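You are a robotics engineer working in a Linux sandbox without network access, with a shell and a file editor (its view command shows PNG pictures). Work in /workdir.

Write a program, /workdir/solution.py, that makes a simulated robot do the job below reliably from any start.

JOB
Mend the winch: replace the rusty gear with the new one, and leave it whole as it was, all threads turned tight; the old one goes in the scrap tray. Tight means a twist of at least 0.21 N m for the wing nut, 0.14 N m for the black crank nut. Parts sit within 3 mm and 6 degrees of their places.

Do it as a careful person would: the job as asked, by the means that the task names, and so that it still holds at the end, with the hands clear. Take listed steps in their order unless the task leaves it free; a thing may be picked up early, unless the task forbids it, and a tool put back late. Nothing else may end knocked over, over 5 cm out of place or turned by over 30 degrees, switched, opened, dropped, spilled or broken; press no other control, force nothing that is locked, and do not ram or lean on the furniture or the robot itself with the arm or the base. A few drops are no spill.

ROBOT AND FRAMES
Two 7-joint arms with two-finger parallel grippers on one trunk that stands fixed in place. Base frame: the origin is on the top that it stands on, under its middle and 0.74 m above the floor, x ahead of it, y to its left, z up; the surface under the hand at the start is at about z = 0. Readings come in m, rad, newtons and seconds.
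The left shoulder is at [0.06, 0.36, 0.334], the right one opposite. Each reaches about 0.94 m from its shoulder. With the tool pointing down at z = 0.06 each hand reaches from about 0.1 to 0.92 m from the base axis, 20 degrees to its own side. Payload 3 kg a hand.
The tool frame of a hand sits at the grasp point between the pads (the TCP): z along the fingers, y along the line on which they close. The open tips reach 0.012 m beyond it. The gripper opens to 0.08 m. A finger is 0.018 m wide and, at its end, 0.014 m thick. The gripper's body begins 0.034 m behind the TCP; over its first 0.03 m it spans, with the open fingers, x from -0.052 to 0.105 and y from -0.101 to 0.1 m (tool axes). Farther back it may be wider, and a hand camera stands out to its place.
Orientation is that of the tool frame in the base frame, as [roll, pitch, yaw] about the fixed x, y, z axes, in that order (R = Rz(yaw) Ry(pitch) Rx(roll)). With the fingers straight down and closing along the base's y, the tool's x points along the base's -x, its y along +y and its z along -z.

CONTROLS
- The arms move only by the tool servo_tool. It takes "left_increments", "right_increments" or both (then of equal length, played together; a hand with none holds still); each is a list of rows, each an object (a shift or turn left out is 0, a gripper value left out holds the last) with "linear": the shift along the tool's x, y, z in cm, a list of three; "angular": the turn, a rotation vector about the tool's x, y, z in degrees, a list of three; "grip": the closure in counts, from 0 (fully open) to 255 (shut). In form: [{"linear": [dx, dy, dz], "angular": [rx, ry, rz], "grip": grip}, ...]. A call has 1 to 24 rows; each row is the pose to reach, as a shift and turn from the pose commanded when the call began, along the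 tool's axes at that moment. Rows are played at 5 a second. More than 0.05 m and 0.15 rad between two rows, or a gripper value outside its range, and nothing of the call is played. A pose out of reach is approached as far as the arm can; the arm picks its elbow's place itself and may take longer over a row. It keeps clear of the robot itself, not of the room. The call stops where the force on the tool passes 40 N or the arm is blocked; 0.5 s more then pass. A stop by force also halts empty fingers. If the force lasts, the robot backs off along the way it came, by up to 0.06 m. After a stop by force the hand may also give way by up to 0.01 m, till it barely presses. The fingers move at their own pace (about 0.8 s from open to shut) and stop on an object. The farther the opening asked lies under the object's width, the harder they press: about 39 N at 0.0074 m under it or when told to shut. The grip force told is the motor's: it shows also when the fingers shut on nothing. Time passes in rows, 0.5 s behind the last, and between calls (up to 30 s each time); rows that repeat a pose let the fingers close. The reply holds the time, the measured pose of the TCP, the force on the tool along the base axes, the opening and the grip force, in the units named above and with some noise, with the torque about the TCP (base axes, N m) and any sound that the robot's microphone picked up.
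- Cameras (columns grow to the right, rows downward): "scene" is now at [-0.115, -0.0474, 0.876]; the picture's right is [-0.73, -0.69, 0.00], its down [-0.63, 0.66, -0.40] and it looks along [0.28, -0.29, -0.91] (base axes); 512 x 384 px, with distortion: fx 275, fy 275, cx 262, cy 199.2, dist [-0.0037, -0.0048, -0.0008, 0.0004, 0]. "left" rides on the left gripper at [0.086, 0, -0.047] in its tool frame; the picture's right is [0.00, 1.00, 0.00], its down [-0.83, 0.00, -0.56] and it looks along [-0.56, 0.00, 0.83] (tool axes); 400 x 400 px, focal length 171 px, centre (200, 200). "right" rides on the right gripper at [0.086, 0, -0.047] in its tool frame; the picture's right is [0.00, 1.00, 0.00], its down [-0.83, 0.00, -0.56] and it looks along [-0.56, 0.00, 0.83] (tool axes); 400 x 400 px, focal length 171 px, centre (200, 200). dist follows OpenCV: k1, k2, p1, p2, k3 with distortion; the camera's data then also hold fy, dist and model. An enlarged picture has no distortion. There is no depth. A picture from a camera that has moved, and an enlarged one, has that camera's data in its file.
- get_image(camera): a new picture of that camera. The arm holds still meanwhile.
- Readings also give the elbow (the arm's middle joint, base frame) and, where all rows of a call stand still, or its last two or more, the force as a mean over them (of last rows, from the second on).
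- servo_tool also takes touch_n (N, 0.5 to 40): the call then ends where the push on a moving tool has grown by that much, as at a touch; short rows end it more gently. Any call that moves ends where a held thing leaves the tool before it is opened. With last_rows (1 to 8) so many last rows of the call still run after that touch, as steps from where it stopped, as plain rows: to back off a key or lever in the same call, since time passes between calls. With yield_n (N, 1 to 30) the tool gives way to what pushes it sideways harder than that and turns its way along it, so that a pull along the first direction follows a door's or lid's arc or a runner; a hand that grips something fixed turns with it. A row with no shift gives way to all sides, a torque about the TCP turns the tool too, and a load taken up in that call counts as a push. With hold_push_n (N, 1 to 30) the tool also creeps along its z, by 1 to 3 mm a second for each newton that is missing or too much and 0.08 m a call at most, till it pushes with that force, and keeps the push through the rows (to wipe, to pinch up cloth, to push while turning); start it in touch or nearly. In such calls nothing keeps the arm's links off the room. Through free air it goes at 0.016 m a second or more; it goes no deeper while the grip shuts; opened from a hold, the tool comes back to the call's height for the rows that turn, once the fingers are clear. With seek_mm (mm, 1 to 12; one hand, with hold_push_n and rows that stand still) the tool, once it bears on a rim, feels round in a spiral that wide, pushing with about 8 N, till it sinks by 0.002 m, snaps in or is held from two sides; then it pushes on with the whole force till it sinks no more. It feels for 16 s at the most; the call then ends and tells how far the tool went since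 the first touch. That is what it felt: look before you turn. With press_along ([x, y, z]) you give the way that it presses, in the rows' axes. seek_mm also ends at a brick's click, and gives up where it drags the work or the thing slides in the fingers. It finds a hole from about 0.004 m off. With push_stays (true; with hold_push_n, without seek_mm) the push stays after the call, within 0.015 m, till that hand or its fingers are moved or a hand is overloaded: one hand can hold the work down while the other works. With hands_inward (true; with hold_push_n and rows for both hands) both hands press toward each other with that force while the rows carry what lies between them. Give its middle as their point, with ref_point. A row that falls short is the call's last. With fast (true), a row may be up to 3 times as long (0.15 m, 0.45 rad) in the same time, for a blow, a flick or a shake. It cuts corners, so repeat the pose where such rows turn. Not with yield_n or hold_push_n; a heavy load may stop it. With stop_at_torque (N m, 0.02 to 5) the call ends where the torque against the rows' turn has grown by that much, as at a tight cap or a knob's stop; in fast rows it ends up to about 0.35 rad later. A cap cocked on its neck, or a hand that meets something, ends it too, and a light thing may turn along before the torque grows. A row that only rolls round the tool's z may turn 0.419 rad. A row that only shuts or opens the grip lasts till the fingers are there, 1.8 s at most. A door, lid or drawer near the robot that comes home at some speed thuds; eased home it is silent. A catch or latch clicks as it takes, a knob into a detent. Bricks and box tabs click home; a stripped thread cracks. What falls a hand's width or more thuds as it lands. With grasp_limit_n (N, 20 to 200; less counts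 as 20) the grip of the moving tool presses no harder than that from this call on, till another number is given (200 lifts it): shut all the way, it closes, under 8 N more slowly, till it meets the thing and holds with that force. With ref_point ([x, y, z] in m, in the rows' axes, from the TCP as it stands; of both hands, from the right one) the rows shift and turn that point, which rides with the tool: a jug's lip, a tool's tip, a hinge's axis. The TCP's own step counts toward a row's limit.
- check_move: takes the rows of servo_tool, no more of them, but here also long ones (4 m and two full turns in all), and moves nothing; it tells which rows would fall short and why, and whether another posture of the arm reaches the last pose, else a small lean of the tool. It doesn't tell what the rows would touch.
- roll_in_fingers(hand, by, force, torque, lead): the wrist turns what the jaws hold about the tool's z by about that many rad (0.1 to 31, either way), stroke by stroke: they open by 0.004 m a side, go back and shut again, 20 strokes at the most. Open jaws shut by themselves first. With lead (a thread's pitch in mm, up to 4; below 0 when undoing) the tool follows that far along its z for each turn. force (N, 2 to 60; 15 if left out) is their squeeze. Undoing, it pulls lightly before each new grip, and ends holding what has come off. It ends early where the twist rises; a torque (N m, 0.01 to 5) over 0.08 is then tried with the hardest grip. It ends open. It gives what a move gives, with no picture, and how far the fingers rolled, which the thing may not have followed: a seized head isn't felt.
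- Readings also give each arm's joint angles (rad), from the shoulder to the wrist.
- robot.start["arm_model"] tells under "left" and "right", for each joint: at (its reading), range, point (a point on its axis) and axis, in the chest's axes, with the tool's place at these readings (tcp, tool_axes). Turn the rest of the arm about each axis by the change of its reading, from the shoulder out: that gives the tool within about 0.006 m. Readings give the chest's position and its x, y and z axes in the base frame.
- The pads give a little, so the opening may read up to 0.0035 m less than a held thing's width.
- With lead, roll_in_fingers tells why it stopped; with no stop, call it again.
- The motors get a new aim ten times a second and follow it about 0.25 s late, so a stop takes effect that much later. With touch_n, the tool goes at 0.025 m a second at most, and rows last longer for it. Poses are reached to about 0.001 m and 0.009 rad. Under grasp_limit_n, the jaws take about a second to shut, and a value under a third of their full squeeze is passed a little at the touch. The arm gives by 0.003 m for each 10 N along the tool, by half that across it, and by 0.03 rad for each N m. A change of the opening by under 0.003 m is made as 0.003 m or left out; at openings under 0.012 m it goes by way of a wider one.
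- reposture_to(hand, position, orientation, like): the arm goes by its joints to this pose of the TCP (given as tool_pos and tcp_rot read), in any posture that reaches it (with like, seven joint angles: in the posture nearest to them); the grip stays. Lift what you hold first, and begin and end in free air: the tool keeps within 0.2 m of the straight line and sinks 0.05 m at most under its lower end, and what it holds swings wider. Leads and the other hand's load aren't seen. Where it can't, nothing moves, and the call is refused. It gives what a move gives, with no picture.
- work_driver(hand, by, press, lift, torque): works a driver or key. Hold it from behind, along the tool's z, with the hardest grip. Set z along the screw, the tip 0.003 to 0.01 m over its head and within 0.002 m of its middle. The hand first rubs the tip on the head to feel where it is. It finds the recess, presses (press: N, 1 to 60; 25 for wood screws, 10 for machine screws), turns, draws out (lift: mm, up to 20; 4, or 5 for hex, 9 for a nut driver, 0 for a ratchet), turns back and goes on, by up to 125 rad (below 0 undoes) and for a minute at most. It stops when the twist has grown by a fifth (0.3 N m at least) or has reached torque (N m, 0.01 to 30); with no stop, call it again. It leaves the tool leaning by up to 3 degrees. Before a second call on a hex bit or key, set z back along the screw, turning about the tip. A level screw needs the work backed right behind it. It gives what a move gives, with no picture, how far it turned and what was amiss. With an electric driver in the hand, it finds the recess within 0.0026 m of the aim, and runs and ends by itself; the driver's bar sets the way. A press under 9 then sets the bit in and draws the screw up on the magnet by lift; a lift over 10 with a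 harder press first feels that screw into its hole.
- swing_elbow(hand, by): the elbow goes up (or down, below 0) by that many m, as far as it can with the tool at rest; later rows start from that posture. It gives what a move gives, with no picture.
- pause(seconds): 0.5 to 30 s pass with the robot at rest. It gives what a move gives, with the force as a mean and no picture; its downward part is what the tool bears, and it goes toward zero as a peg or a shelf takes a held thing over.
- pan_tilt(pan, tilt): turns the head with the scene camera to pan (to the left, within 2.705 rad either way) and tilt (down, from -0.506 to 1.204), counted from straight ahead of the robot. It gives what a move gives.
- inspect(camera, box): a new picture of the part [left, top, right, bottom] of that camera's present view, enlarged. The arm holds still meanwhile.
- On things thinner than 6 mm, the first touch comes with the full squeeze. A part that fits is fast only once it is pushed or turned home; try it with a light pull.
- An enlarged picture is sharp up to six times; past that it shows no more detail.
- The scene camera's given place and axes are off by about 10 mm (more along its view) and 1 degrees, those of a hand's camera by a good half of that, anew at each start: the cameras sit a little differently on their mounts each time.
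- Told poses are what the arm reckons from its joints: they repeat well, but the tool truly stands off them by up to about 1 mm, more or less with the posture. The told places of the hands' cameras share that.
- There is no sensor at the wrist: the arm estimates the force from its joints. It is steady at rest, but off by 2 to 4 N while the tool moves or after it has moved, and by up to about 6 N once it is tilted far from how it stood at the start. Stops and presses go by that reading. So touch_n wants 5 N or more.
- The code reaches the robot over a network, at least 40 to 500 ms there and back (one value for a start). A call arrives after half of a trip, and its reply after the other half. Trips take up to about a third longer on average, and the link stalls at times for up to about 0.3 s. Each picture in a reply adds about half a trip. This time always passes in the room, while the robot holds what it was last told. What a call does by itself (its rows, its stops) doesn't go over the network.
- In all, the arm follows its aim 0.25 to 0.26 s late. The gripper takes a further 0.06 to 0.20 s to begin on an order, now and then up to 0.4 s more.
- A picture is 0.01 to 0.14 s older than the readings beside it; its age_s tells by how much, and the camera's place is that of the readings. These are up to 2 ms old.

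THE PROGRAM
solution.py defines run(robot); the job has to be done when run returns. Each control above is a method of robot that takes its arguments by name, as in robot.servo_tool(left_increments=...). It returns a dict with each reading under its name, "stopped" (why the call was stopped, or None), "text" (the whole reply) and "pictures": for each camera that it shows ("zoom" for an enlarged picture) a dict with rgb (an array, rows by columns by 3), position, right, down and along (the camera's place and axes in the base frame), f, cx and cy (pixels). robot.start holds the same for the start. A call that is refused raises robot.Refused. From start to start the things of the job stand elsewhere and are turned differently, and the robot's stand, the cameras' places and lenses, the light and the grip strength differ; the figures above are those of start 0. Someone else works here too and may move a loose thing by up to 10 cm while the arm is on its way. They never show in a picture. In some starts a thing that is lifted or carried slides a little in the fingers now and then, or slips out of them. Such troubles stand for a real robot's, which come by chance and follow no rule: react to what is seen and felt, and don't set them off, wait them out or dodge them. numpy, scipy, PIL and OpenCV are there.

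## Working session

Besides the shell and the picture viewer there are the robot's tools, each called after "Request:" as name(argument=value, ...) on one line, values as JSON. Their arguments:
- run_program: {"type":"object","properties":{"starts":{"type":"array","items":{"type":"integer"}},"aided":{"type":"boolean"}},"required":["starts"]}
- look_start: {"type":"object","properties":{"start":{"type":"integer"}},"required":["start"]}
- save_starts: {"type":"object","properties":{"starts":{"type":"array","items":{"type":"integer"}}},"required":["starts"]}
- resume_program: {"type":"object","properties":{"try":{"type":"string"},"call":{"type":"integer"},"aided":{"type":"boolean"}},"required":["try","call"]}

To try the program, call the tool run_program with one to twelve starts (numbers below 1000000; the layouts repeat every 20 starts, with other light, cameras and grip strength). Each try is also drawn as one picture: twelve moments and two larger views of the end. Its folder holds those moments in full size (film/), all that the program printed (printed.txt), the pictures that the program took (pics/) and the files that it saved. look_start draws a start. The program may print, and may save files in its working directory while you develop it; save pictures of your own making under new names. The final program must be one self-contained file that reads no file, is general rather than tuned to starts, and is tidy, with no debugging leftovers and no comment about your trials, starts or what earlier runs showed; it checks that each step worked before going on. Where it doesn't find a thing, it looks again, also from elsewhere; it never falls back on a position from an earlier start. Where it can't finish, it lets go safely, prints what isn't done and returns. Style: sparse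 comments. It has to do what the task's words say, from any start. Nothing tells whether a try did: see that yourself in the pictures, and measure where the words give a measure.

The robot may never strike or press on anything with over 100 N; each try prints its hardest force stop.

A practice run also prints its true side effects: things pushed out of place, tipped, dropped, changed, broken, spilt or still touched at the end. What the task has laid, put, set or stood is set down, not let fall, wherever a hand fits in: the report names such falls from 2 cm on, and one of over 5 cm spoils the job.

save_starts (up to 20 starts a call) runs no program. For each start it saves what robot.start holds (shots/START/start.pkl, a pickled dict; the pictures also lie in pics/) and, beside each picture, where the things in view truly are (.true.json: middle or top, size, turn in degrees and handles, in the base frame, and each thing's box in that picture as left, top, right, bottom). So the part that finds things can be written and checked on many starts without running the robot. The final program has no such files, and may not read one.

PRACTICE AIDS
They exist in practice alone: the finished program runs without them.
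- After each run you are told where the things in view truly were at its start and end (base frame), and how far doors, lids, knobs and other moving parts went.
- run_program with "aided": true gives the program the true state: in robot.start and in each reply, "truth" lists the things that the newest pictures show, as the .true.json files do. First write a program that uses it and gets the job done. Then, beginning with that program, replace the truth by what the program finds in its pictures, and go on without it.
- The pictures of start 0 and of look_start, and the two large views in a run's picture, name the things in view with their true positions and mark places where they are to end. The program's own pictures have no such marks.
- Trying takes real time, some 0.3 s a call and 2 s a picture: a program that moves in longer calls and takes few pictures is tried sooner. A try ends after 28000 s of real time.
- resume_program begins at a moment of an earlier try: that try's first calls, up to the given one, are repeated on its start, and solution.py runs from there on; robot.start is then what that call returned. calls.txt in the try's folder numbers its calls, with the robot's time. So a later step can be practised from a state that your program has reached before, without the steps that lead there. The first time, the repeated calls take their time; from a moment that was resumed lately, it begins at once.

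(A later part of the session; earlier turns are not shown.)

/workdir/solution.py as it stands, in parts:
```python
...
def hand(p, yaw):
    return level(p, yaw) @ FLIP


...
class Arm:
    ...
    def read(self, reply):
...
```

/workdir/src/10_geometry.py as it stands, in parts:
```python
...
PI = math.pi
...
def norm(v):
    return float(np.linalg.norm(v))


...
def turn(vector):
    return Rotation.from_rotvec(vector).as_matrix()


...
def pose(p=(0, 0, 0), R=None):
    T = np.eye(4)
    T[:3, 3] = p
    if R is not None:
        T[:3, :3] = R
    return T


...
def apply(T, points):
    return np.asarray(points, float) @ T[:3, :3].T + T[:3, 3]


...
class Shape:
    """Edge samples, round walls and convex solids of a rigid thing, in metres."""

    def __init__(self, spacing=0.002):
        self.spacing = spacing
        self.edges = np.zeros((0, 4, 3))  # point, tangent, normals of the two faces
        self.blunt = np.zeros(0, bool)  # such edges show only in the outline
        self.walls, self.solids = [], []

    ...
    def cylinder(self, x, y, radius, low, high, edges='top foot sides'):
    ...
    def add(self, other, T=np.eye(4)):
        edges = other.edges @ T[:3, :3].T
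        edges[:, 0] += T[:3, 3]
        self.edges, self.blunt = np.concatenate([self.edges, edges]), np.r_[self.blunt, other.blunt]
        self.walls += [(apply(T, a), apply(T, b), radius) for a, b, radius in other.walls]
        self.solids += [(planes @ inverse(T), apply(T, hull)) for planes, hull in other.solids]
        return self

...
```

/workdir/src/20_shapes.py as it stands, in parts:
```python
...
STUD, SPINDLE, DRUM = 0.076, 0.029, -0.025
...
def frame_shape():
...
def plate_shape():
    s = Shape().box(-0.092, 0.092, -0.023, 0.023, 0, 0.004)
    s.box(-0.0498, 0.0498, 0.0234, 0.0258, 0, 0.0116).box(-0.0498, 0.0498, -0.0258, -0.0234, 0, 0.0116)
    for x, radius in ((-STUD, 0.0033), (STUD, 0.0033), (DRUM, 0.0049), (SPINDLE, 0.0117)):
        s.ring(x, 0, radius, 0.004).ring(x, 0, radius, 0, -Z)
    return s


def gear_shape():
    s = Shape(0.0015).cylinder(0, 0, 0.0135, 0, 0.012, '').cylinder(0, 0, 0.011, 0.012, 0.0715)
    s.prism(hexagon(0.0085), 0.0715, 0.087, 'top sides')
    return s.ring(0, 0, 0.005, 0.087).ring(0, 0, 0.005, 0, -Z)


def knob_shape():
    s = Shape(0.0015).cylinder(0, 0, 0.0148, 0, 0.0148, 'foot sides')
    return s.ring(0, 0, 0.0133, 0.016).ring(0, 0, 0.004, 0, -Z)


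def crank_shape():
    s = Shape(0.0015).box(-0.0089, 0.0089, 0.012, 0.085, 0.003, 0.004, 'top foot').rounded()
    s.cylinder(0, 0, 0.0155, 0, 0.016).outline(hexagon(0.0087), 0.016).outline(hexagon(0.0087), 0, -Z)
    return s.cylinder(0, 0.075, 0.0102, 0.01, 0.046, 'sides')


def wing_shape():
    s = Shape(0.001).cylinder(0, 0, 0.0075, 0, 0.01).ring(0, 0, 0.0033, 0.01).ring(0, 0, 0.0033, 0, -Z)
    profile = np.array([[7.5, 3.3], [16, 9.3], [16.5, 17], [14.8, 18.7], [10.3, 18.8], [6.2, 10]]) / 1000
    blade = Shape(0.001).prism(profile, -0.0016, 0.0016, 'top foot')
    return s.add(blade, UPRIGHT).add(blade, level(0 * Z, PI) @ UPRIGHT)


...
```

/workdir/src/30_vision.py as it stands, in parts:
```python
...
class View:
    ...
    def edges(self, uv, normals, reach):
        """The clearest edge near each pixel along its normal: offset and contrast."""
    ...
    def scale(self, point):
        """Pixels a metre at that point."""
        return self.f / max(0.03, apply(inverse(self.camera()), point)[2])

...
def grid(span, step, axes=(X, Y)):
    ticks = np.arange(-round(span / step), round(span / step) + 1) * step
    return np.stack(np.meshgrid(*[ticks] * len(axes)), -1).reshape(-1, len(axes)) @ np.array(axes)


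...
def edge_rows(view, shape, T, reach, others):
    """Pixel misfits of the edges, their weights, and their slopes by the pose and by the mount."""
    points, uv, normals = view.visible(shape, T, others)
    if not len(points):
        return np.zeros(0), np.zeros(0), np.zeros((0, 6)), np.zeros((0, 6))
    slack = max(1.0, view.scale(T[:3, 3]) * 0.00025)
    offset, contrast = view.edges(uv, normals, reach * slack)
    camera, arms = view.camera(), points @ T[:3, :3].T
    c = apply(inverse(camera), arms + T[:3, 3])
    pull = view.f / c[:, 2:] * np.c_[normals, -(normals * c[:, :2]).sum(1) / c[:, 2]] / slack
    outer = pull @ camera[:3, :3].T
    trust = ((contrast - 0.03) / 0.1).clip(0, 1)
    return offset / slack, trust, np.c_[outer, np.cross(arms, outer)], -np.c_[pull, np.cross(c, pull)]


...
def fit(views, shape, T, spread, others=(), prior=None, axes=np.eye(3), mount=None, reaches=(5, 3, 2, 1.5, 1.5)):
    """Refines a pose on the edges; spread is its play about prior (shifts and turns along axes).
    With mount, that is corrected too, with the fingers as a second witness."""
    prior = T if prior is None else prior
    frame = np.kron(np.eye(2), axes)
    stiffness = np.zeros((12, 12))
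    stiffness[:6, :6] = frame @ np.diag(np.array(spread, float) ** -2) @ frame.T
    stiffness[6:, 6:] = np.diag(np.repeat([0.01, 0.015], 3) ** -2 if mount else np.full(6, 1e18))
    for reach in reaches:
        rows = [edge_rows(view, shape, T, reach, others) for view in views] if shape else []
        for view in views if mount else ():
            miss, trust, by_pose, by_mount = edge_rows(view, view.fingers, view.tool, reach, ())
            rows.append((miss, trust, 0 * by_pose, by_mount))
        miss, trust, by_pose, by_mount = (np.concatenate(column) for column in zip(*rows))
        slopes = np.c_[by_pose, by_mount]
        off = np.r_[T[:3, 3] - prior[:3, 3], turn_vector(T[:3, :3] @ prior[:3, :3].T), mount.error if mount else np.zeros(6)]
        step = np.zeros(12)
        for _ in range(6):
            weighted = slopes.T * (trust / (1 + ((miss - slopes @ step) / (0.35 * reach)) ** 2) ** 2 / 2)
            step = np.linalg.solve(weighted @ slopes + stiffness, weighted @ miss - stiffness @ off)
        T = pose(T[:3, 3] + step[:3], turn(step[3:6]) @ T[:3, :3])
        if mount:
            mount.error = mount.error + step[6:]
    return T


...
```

View /workdir/runs/021_start18/film.png

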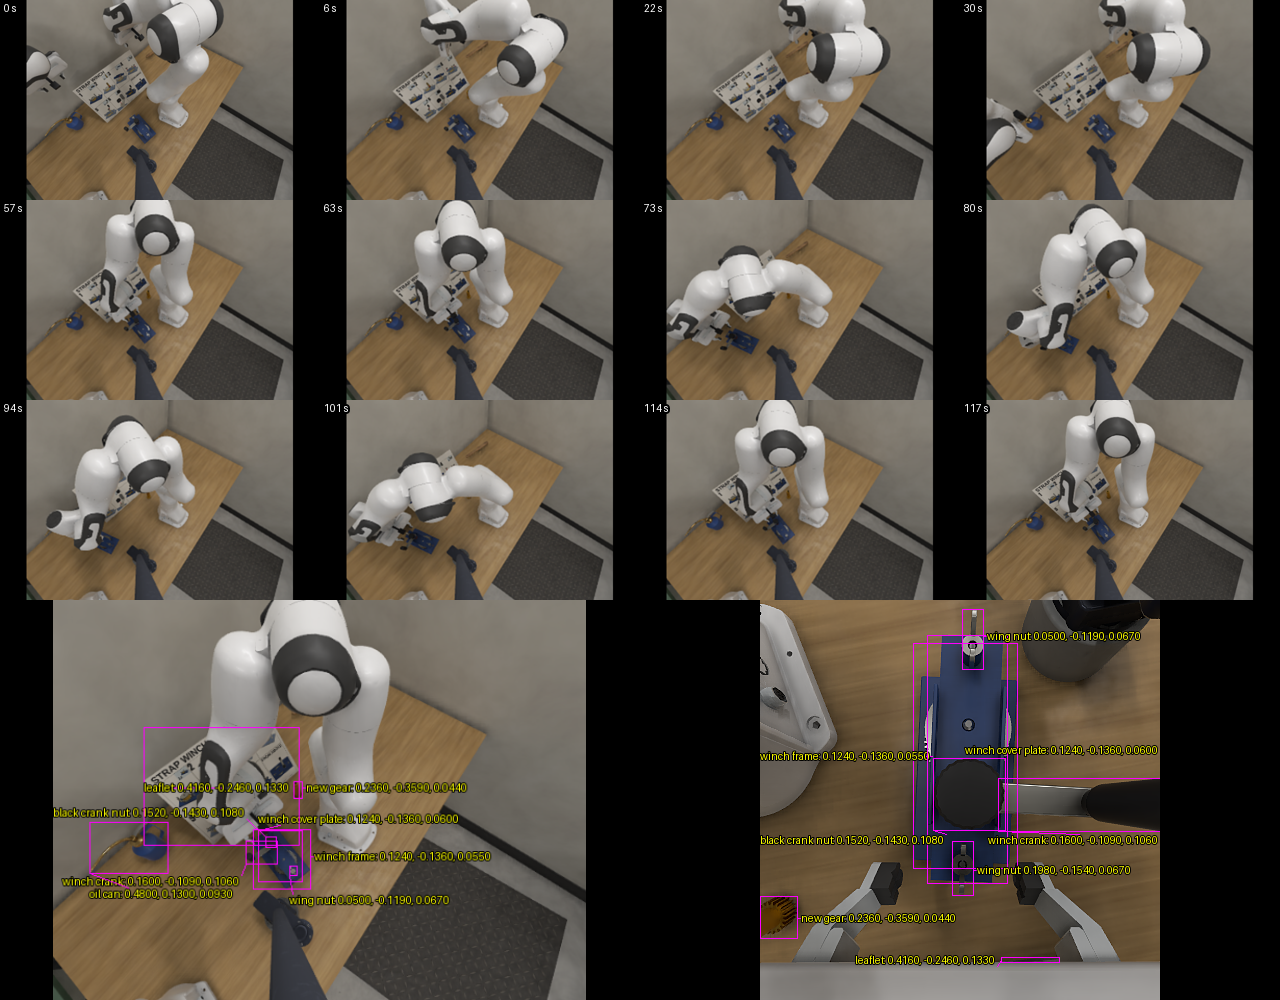

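```bash
cd /workdir; python3 - <<'E'
import re
def sub(f,a,b,n=1):
    s=open(f).read(); assert s.count(a)>=1,(f,a); open(f,'w').write(s.replace(a,b) if n==0 else s.replace(a,b,n))
sub('src/10_geometry.py','''    def __init__(self, spacing=0.002):
        self.spacing = spacing
''','''    def __init__(self, spacing=0.002, roughness=0.00025):
        self.spacing, self.roughness = spacing, roughness
''')
sub('src/20_shapes.py','s = Shape(0.0015).cylinder(0, 0, 0.0148, 0, 0.0148','s = Shape(0.0015, 0.0005).cylinder(0, 0, 0.0148, 0, 0.0148')
sub('src/30_vision.py','view.scale(T[:3, 3]) * 0.00025)','view.scale(T[:3, 3]) * shape.roughness)')
sub('src/30_vision.py','''        slopes = np.c_[by_pose, by_mount]
''','''        slopes = np.c_[by_pose, by_mount]
        if not mount:
            trust = trust / math.sqrt(1 + trust.sum() / 4)  # neighbouring edges err alike
''')
E
cat > src/50_things.py <<'E'


# How freely a pose may be fitted: three shifts (m) and three turns (rad).
ON_BENCH = 0.005, 0.005, 0.0003, 0.003, 0.003, 0.2
ON_PIN = 0.0005, 0.0005, 0.002, 0.02, 0.02, 0.3
IN_HAND = 0.0004, 0.0002, 0.0004, 0.005, 0.02, 0.01
SLID = 0.002, 0.0003, 0.004, 0.01, 0.1, 0.02


class Thing:
    """Something that the job needs; period is the turn after which it looks the same."""

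    def __init__(self, name, shape, colour, period):
        self.name, self.shape, self.colour, self.period = name, shape, colour, period
        self.pose, self.lost = None, False

    def corners(self):
        return apply(self.pose, self.shape.corners())

    def outline(self):
        return np.concatenate([self.shape.corners(), self.shape.edges[::5, 0]])

    def turns(self, span, step=0.003):
        """Turns about z to try within that span, each moving the thing's rim by step."""
        step /= np.linalg.norm(self.shape.corners()[:, :2], axis=1).max()
        return grid(min(span, self.period / 2), step, ([1],))[:, 0]


class Part(Thing):
    """A thing that the fingers take: at grip, with the hand at one of the yaws (degrees)."""

    def __init__(self, name, shape, colour, period, seat, grip, yaws, width, opening):
        super().__init__(name, shape, colour, period)
        self.seat, self.grip, self.yaws = pose(seat), np.array(grip), np.radians(yaws)
        self.width, self.least_width, self.opening = width, max(0.001, width - 0.005), opening
        self.in_hand = None

    def holds(self, tilts=(0,)):
        return [hand(self.grip, yaw) @ pose(R=turn(tilt * Y)) for tilt in tilts for yaw in self.yaws]


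class Nut(Part):
    """A threaded part; the fingers have to rise by hop to turn back over it."""

    def __init__(self, *part, pitch, tight, hop):
        super().__init__(*part)
        self.pitch, self.tight, self.hop = pitch, tight, hop
        self.undone = 0.0  # rad from its tight place

    def height(self):
        return max(self.undone, 0) * self.pitch / (2 * PI)


def gear(name, colour):
    return Part(name, gear_shape(), colour, PI / 3, (SPINDLE, 0, 0.012), (0, 0, 0.085), range(30, 360, 60), 0.017, 0.035)


def wing_nut(x):
    return Nut('wing nut', wing_shape(), 'steel', PI, (x, 0, 0.058), (0, 0, 0.0245), (0, 180), 0.0026, 0.014,
               pitch=0.001, tight=0.21, hop=0.01)


def black_nut():
    return Nut('black nut', knob_shape(), 'black', 0, (SPINDLE, 0, 0.1), (0, 0, 0.016), range(0, 360, 30), 0.0285, 0.04,
               pitch=0.00125, tight=0.14, hop=0)


def crank():
    return Part('crank', crank_shape(), 'steel', 2 * PI, (SPINDLE, 0, 0.0835), (0, 0, 0.019), (0, 180), 0.03, 0.045)


def cover_plate():
    return Part('cover plate', plate_shape(), 'blue', 2 * PI, (0, 0, 0.054), (-0.03, 0, 0.016), (0, 180), 0.0517, 0.07)


class Winch(Part):
    """The frame with the parts that are on it. Whole, it is held by the cover plate, leaning away from the crank."""

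    def __init__(self, parts):
        super().__init__('winch', frame_shape(), 'blue', 2 * PI, (0, 0, 0), (0, 0, 0), (), 0.05, 0.07)
        self.frame, self.fitted, self.least_width = self.shape, {}, 0.04
        for part in parts:
            self.take(part, part.seat)

    def take(self, part, seat):
        self.fitted[part] = seat
        self.rebuild()

    def give_up(self, part):
        del self.fitted[part]
        self.rebuild()

    def rebuild(self):
        self.shape = Shape().add(self.frame)
        for part, seat in self.fitted.items():
            self.shape.add(part.shape, seat)

    def holds(self, tilts=None):
        return [pose([x, 0, z], turn(tilt * Y)) @ hand(0 * Z, yaw)
                for x, z, tilt, yaw in ((-0.04, 0.068, -0.2, 0), (-0.04, 0.068, -0.35, PI), (0.083, 0.059, 0.5, PI), (0.083, 0.059, 0.6, 0))]
E
grep -n "seek_mm\|hold_push" runs/0*/solution.py | head; sed -n '163,400p' runs/010_start5/solution.py | head -80; cat runs/010_start5/printed.txt | cut -c1-220 | head -60
```

```text
    tr(A.zoom(A.mp, 4), 'wing')

def run(robot):
    A = Arm(robot, 'right')
    w = np.array([0.3372, 0.196, 0.0])
    yaw = math.radians(-95)
    ex = np.array([math.cos(yaw), math.sin(yaw), 0])
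    nut = np.array([0.3345, 0.167, 0])
    y0 = yaw + math.pi / 2
    A.go(nut + 0.16 * Z)
    A.go(yaw=y0, turn=0.41)
    put(A, np.array([0.2, 0.19, 0]), 0.014, 0.045)
    A.zoom([0.2, 0.19, 0.01], 4)
    A.go(np.r_[A.p[:2], 0.16])
    A.go(nut + 0.16 * Z)
    A.zoom(nut + 0.09 * Z, 3)
    A.say('down', A.go(nut + 0.099 * Z, step=0.02))
    A.say('grip', A.jaw(255))
    A.say('up', A.go(nut + 0.125 * Z, step=0.005))
    tr(A.zoom(A.mp, 2), 'crank', 'rusty')
    put(A, np.array([0.2, 0.04, 0]), 0.016, 0.045)
    A.go(yaw=y0 + 1.57)
    tr(A.zoom([0.24, 0.04, 0.02], 2.5), 'crank')
    unwing(A, w - 0.076 * ex, y0, 'tips')
    put(A, np.array([0.2, 0.14, 0]), 0.0205, 0.045)
    A.zoom([0.2, 0.14, 0.01], 6)
    unwing(A, w + 0.076 * ex, y0, 'faces')
    put(A, np.array([0.2, 0.09, 0]), 0.023, 0.045)
    A.zoom([0.2, 0.09, 0.01], 6)
    A.go(np.r_[A.p[:2], 0.16])
set t 133.2 p [200.7 190.3  16.2] e [0. 0. 0.] yaw -4.8 e 0.00 f [-0.1 -0.5  0.9] tq [ 0.01 -0.11 -0.09] w 0.0281 q3 0.16 q7 1.56 stopped in row 4 (right hand): the force on the tool changed by as much as was asked; the 
open t 134.3 p [200.7 190.2  16. ] e [ 0.  -0.1 -0.2] yaw -4.8 e 0.00 f [ 0.5 -0.3  0.2] tq [ 0.14 -0.04 -0.01] w 0.0451 q3 0.16 q7 1.56  
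      winch cover plate [0.337, 0.196, 0.06] -95.0 0 [0.054, 0.066]; winch crank [0.37, 0.165, 0.105] -93.0 4 [0.078, 0.133]; wing nut [0.343, 0.272, 0.067] -95.0 0 [0.058, 0.077]; wing nut [0.331, 0.12, 0.067] -95.0 0 [
down t 139.7 p [334.3 166.5  99.2] e [-0.2 -0.5  0.2] yaw -4.9 e -0.11 f [ 0.8 -0.3  0.5] tq [-0.02 -0.2   0.04] w 0.0451 q3 0.16 q7 1.27  
grip t 141.0 p [334.1 166.6  99.3] e [-0.4 -0.4  0.3] yaw -4.9 e -0.11 f [ 0.  -0.1  0.7] tq [ 0.13 -0.23 -0.03] w 0.0283 q3 0.16 q7 1.27  
up t 142.8 p [333.7 166.3 125.4] e [-0.8 -0.7  0.4] yaw -4.9 e -0.11 f [ 0.5 -1.1 -1.4] tq [-0.01  0.01 -0.13] w 0.0283 q3 0.17 q7 1.26  
      winch crank [0.37, 0.164, 0.132] -95.0 4 [0.104, 0.159]; black crank nut [0.201, 0.19, 0.008] -78.0 0 [0.0, 0.016]; rusty gear [0.334, 0.167, 0.056] -95.0 0 [0.012, 0.099]
set t 148.3 p [199.2  40.6  20.1] e [0. 0. 0.] yaw -5.0 e 0.00 f [-0.2 -0.3 -0.8] tq [ 0.   -0.05  0.02] w 0.0283 q3 0.12 q7 1.55 stopped in row 3 (right hand): the force on the tool changed by as much as was asked; the 
open t 149.3 p [199.2  40.7  20.1] e [0.  0.1 0. ] yaw -5.0 e 0.00 f [-0.2 -0.8  0.6] tq [-0.03 -0.1  -0.08] w 0.0454 q3 0.12 q7 1.55  
      winch cover plate [0.337, 0.196, 0.06] -95.0 0 [0.054, 0.066]; winch crank [0.235, 0.038, 0.024] -95.0 0 [0.0, 0.048]; wing nut [0.343, 0.272, 0.067] -95.0 0 [0.058, 0.077]; wing nut [0.331, 0.12, 0.067] -95.0 0 [0
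      winch crank [0.235, 0.038, 0.024] -95.0 0 [0.0, 0.048]; black crank nut [0.201, 0.19, 0.008] -78.0 0 [0.0, 0.016]
settle t 160.7 p [343.5 271.1  77.7] e [-0.3 -0.6 -0.8] yaw -5.3 e -0.31 f [ 0.9 -0.7 -0.2] tq [ 0.06 -0.08 -0.11] w 0.0422 q3 0.33 q7 1.43  
grip t 162.2 p [344.  271.3  78.7] e [ 0.2 -0.4  0.2] yaw -5.2 e -0.19 f [-0.8 -0.5 -0.4] tq [ 0.41 -0.14 -0.18] w 0.0322 q3 0.33 q7 1.43  
loosen t 163.2 p [344.  271.4  78.7] e [ 0.2 -0.3  0.2] yaw 0.6 e -0.12 f [-0.4  3.  -1.2] tq [-0.17 -0.35 -0.1 ] w 0.0322 q3 0.34 q7 1.33  
      winch frame [0.337, 0.196, 0.055] -95.0 0 [0.0, 0.11]; wing nut [0.343, 0.271, 0.068] -89.0 0 [0.058, 0.077]; wing nut [0.331, 0.12, 0.067] -95.0 0 [0.058, 0.077]
loosen t 164.0 p [344.  271.4  78.8] e [ 0.2 -0.3  0.3] yaw 6.4 e -0.07 f [-0.1 -2.3  1.4] tq [-0.29 -0.15 -0.28] w 0.0322 q3 0.36 q7 1.24  
      winch frame [0.337, 0.196, 0.055] -95.0 0 [0.0, 0.11]; wing nut [0.343, 0.271, 0.068] -83.0 0 [0.058, 0.077]; wing nut [0.331, 0.12, 0.067] -95.0 0 [0.058, 0.077]
loosen t 164.8 p [344.  271.5  78.8] e [ 0.2 -0.2  0.3] yaw 11.9 e -0.29 f [-0.2 -2.4  0. ] tq [ 0.34 -0.12  0.09] w 0.0322 q3 0.38 q7 1.16  
      winch frame [0.337, 0.196, 0.055] -95.0 0 [0.0, 0.11]; wing nut [0.343, 0.271, 0.068] -78.0 0 [0.058, 0.077]; wing nut [0.331, 0.12, 0.067] -95.0 0 [0.058, 0.077]
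loosen t 165.7 p [343.9 271.6  78.8] e [ 0.1 -0.1  0.3] yaw 17.7 e -0.24 f [-0.2 -0.7 -0.7] tq [ 0.09 -0.24 -0.15] w 0.0322 q3 0.39 q7 1.06  
      winch frame [0.337, 0.196, 0.055] -95.0 0 [0.0, 0.11]; wing nut [0.343, 0.271, 0.068] -72.0 0 [0.058, 0.077]; wing nut [0.331, 0.12, 0.067] -95.0 0 [0.058, 0.077]
turn t 167.9 p [342.6 271.1  79.6] e [-1.2 -0.6  1.1] yaw 201.1 e 0.28 f [-3.1 -2.1  2.3] tq [ 0.21 -0.17 -0.17] w 0.0322 q3 0.89 q7 -1.88  
pull t 168.7 p [342.6 271.1  79.6] e [-1.2 -0.6 -3.5] yaw 201.0 e 0.16 f [-1.8  3.  -6. ] tq [ 0.05 -0.25 -0.15] w 0.0322 q3 0.89 q7 -1.88  
      winch frame [0.337, 0.196, 0.055] -95.0 0 [0.0, 0.11]; wing nut [0.343, 0.271, 0.068] 111.0 0 [0.059, 0.078]; wing nut [0.331, 0.12, 0.067] -95.0 0 [0.058, 0.077]
turn t 176.8 p [342.6 271.2  79.9] e [-1.2 -0.5  0.3] yaw 201.1 e 0.28 f [-3.2 -2.  -0.7] tq [ 0.27  0.02 -0.07] w 0.0322 q3 0.88 q7 -1.89  
pull t 177.6 p [342.6 271.1  79.9] e [-1.2 -0.6 -3.5] yaw 201.1 e 0.28 f [-1.7  2.4 -7.1] tq [ 0.04 -0.09 -0.05] w 0.0322 q3 0.88 q7 -1.89  
      winch frame [0.337, 0.196, 0.055] -95.0 0 [0.0, 0.11]; wing nut [0.343, 0.271, 0.069] -68.0 0 [0.059, 0.078]; wing nut [0.331, 0.12, 0.067] -95.0 0 [0.058, 0.077]
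turn t 185.5 p [342.8 271.1  80.4] e [-1.  -0.6  0.5] yaw 201.1 e 0.34 f [-2.5 -2.6 -0.5] tq [ 0.2  -0.22 -0.05] w 0.0322 q3 0.88 q7 -1.89  
pull t 186.4 p [342.8 271.1  80.4] e [-1.  -0.6 -3.5] yaw 201.2 e 0.39 f [-1.4  1.9 -7.6] tq [ 0.22 -0.21 -0.07] w 0.0322 q3 0.88 q7 -1.89  
      winch frame [0.337, 0.196, 0.055] -95.0 0 [0.0, 0.11]; wing nut [0.343, 0.271, 0.069] 112.0 0 [0.06, 0.079]; wing nut [0.331, 0.12, 0.067] -95.0 0 [0.058, 0.077]
turn t 193.8 p [342.5 271.   81.1] e [-1.3 -0.7  0.7] yaw 201.1 e 0.28 f [-1.  -2.8  0.4] tq [ 0.16 -0.08  0.1 ] w 0.0322 q3 0.90 q7 -1.88  
pull t 194.7 p [342.5 271.   81.1] e [-1.3 -0.7 -3.5] yaw 201.0 e 0.22 f [-0.5  1.5 -8.4] tq [ 0.25 -0.07  0.17] w 0.0322 q3 0.90 q7 -1.88  
      winch frame [0.337, 0.196, 0.055] -95.0 0 [0.0, 0.11]; wing nut [0.343, 0.271, 0.07] -67.0 0 [0.06, 0.079]; wing nut [0.331, 0.12, 0.067] -95.0 0 [0.058, 0.077]
turn t 202.7 p [343.2 271.2  81.1] e [-0.6 -0.5  0. ] yaw 200.8 e -0.01 f [ 1.3  0.3 -2.3] tq [ 0.07  0.04 -0.16] w 0.0322 q3 0.90 q7 -1.88  
pull t 203.5 p [343.2 271.2  81.1] e [-0.6 -0.5 -3.5] yaw 200.6 e -0.18 f [ 2.1  3.3 -8.7] tq [ 0.11  0.01 -0.18] w 0.0322 q3 0.90 q7 -1.88  
      winch frame [0.337, 0.196, 0.055] -95.0 0 [0.0, 0.11]; wing nut [0.343, 0.271, 0.07] 113.0 0 [0.061, 0.08]; wing nut [0.331, 0.12, 0.067] -95.0 0 [0.058, 0.077]
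turn t 210.8 p [342.9 271.2  81.7] e [-0.9 -0.5  0.6] yaw 201.1 e 0.28 f [-2.3 -3.1  0.3] tq [ 0.16 -0.14 -0.07] w 0.0322 q3 0.91 q7 -1.88  
pull t 211.6 p [342.9 271.2  81.8] e [-0.9 -0.5 -3.4] yaw 201.0 e 0.16 f [-1.7  1.  -8.4] tq [ 0.21 -0.16 -0.04] w 0.0322 q3 0.91 q7 -1.88  
      winch frame [0.337, 0.196, 0.055] -95.0 0 [0.0, 0.11]; wing nut [0.343, 0.271, 0.071] -66.0 0 [0.061, 0.08]; wing nut [0.331, 0.12, 0.067] -95.0 0 [0.058, 0.077]
turn t 219.7 p [342.5 270.8  82.4] e [-1.3 -0.9  0.7] yaw 201.0 e 0.16 f [-0.2 -1.6  3.2] tq [ 0.19 -0.02 -0.11] w 0.0322 q3 0.90 q7 -1.88  
pull t 220.5 p [342.5 270.8  82.4] e [-1.3 -0.9 -3.5] yaw 200.9 e 0.05 f [ 0.2  2.8 -6. ] tq [ 0.27  0.01 -0.11] w 0.0322 q3 0.90 q7 -1.88  
      winch frame [0.337, 0.196, 0.055] -95.0 0 [0.0, 0.11]; wing nut [0.343, 0.271, 0.071] 115.0 0 [0.062, 0.081]; wing nut [0.331, 0.12, 0.067] -95.0 0 [0.058, 0.077]
turn t 229.2 p [342.9 271.4  82.4] e [-0.9 -0.3  0. ] yaw 201.1 e 0.34 f [-2.1 -0.5 -0.6] tq [ 0.08 -0.27 -0.19] w 0.0319 q3 0.90 q7 -1.88  
pull t 230.1 p [342.9 271.4  82.4] e [-0.9 -0.3 -3.5] yaw 201.1 e 0.34 f [-1.4  2.3 -7. ] tq [ 0.12 -0.29 -0.13] w 0.0319 q3 0.90 q7 -1.88  
      winch frame [0.337, 0.196, 0.055] -95.0 0 [0.0, 0.11]; wing nut [0.343, 0.271, 0.072] -64.0 0 [0.062, 0.081]; wing nut [0.331, 0.12, 0.067] -95.0 0 [0.058, 0.077]
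turn t 238.2 p [343.4 271.4  82.8] e [-0.4 -0.3  0.4] yaw 200.6 e -0.18 f [-0.9 -1.4  1.1] tq [ 0.11 -0.22 -0.1 ] w 0.0319 q3 0.92 q7 -1.87  
pull t 239.0 p [343.4 271.4  82.9] e [-0.4 -0.3 -3.4] yaw 200.6 e -0.18 f [ 0.8  2.4 -7.2] tq [ 0.18 -0.26 -0.05] w 0.0319 q3 0.92 q7 -1.87  
      winch frame [0.337, 0.196, 0.055] -95.0 0 [0.0, 0.11]; wing nut [0.343, 0.271, 0.072] 115.0 0 [0.063, 0.082]; wing nut [0.331, 0.12, 0.067] -95.0 0 [0.058, 0.077]
turn t 246.8 p [342.8 271.2  82.3] e [-1.  -0.5 -0.5] yaw 200.8 e -0.01 f [-3.3 -0.4 -0.9] tq [ 0.14 -0.26 -0.11] w 0.0318 q3 0.92 q7 -1.87  
pull t 247.6 p [342.8 271.2  82.3] e [-1.  -0.5 -3.5] yaw 200.7 e -0.12 f [-2.7  2.1 -7.6] tq [ 0.22 -0.33 -0.09] w 0.0318 q3 0.92 q7 -1.87  
      winch frame [0.337, 0.196, 0.055] -95.0 0 [0.0, 0.11]; wing nut [0.343, 0.271, 0.073] -65.0 0 [0.063, 0.082]; wing nut [0.331, 0.12, 0.067] -95.0 0 [0.058, 0.077]
turn t 255.1 p [343.7 271.4  81.7] e [-0.1 -0.3 -0.6] yaw 200.8 e -0.01 f [-0.2 -0.9 -1.2] tq [ 0.26 -0.23 -0.11] w 0.0318 q3 0.92 q7 -1.87  
pull t 255.9 p [343.6 271.4  81.8] e [-0.2 -0.3 -3.4] yaw 200.8 e -0.01 f [ 3.1  2.1 -7.5] tq [ 0.31 -0.29 -0.05] w 0.0318 q3 0.92 q7 -1.87  
      winch frame [0.337, 0.196, 0.055] -95.0 0 [0.0, 0.11]; wing nut [0.343, 0.271, 0.073] 115.0 0 [0.064, 0.083]; wing nut [0.331, 0.12, 0.067] -95.0 0 [0.058, 0.077]
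turn t 263.2 p [343.2 271.6  81.9] e [-0.6 -0.1  0.2] yaw 201.0 e 0.16 f [ 0.4 -1.5  0.7] tq [ 0.13 -0.08  0.02] w 0.0318 q3 0.92 q7 -1.87  
pull t 264.1 p [343.2 271.6  84.6] e [-0.6 -0.1 -0.8] yaw 200.9 e 0.11 f [-0.9 -0.2 -1.5] tq [ 0.03 -0.26 -0.22] w 0.0318 q3 0.92 q7 -1.87  
      winch frame [0.337, 0.196, 0.055] -95.0 0 [0.0, 0.11]; wing nut [0.343, 0.272, 0.076] -64.0 0 [0.067, 0.086]; wing nut [0.331, 0.12, 0.067] -95.0 0 [0.058, 0.077]
      wing nut [0.343, 0.271, 0.086] -64.0 0 [0.077, 0.096]; wing nut [0.331, 0.12, 0.067] -95.0 0 [0.058, 0.077]
set t 271.0 p [199.  140.2  18.1] e [0. 0. 0.] yaw 200.8 e 0.00 f [1.3 0.  1.3] tq [-0.08  0.08  0.1 ] w 0.0318 q3 0.87 q7 -1.45 stopped in row 4 (right hand): the force on the tool changed by as much as was asked; the c
open t 272.4 p [199.  140.3  18. ] e [ 0.   0.1 -0.1] yaw 200.8 e -0.00 f [ 1.2 -0.1  1.5] tq [-0.07  0.08  0.09] w 0.0448 q3 0.87 q7 -1.45  
```

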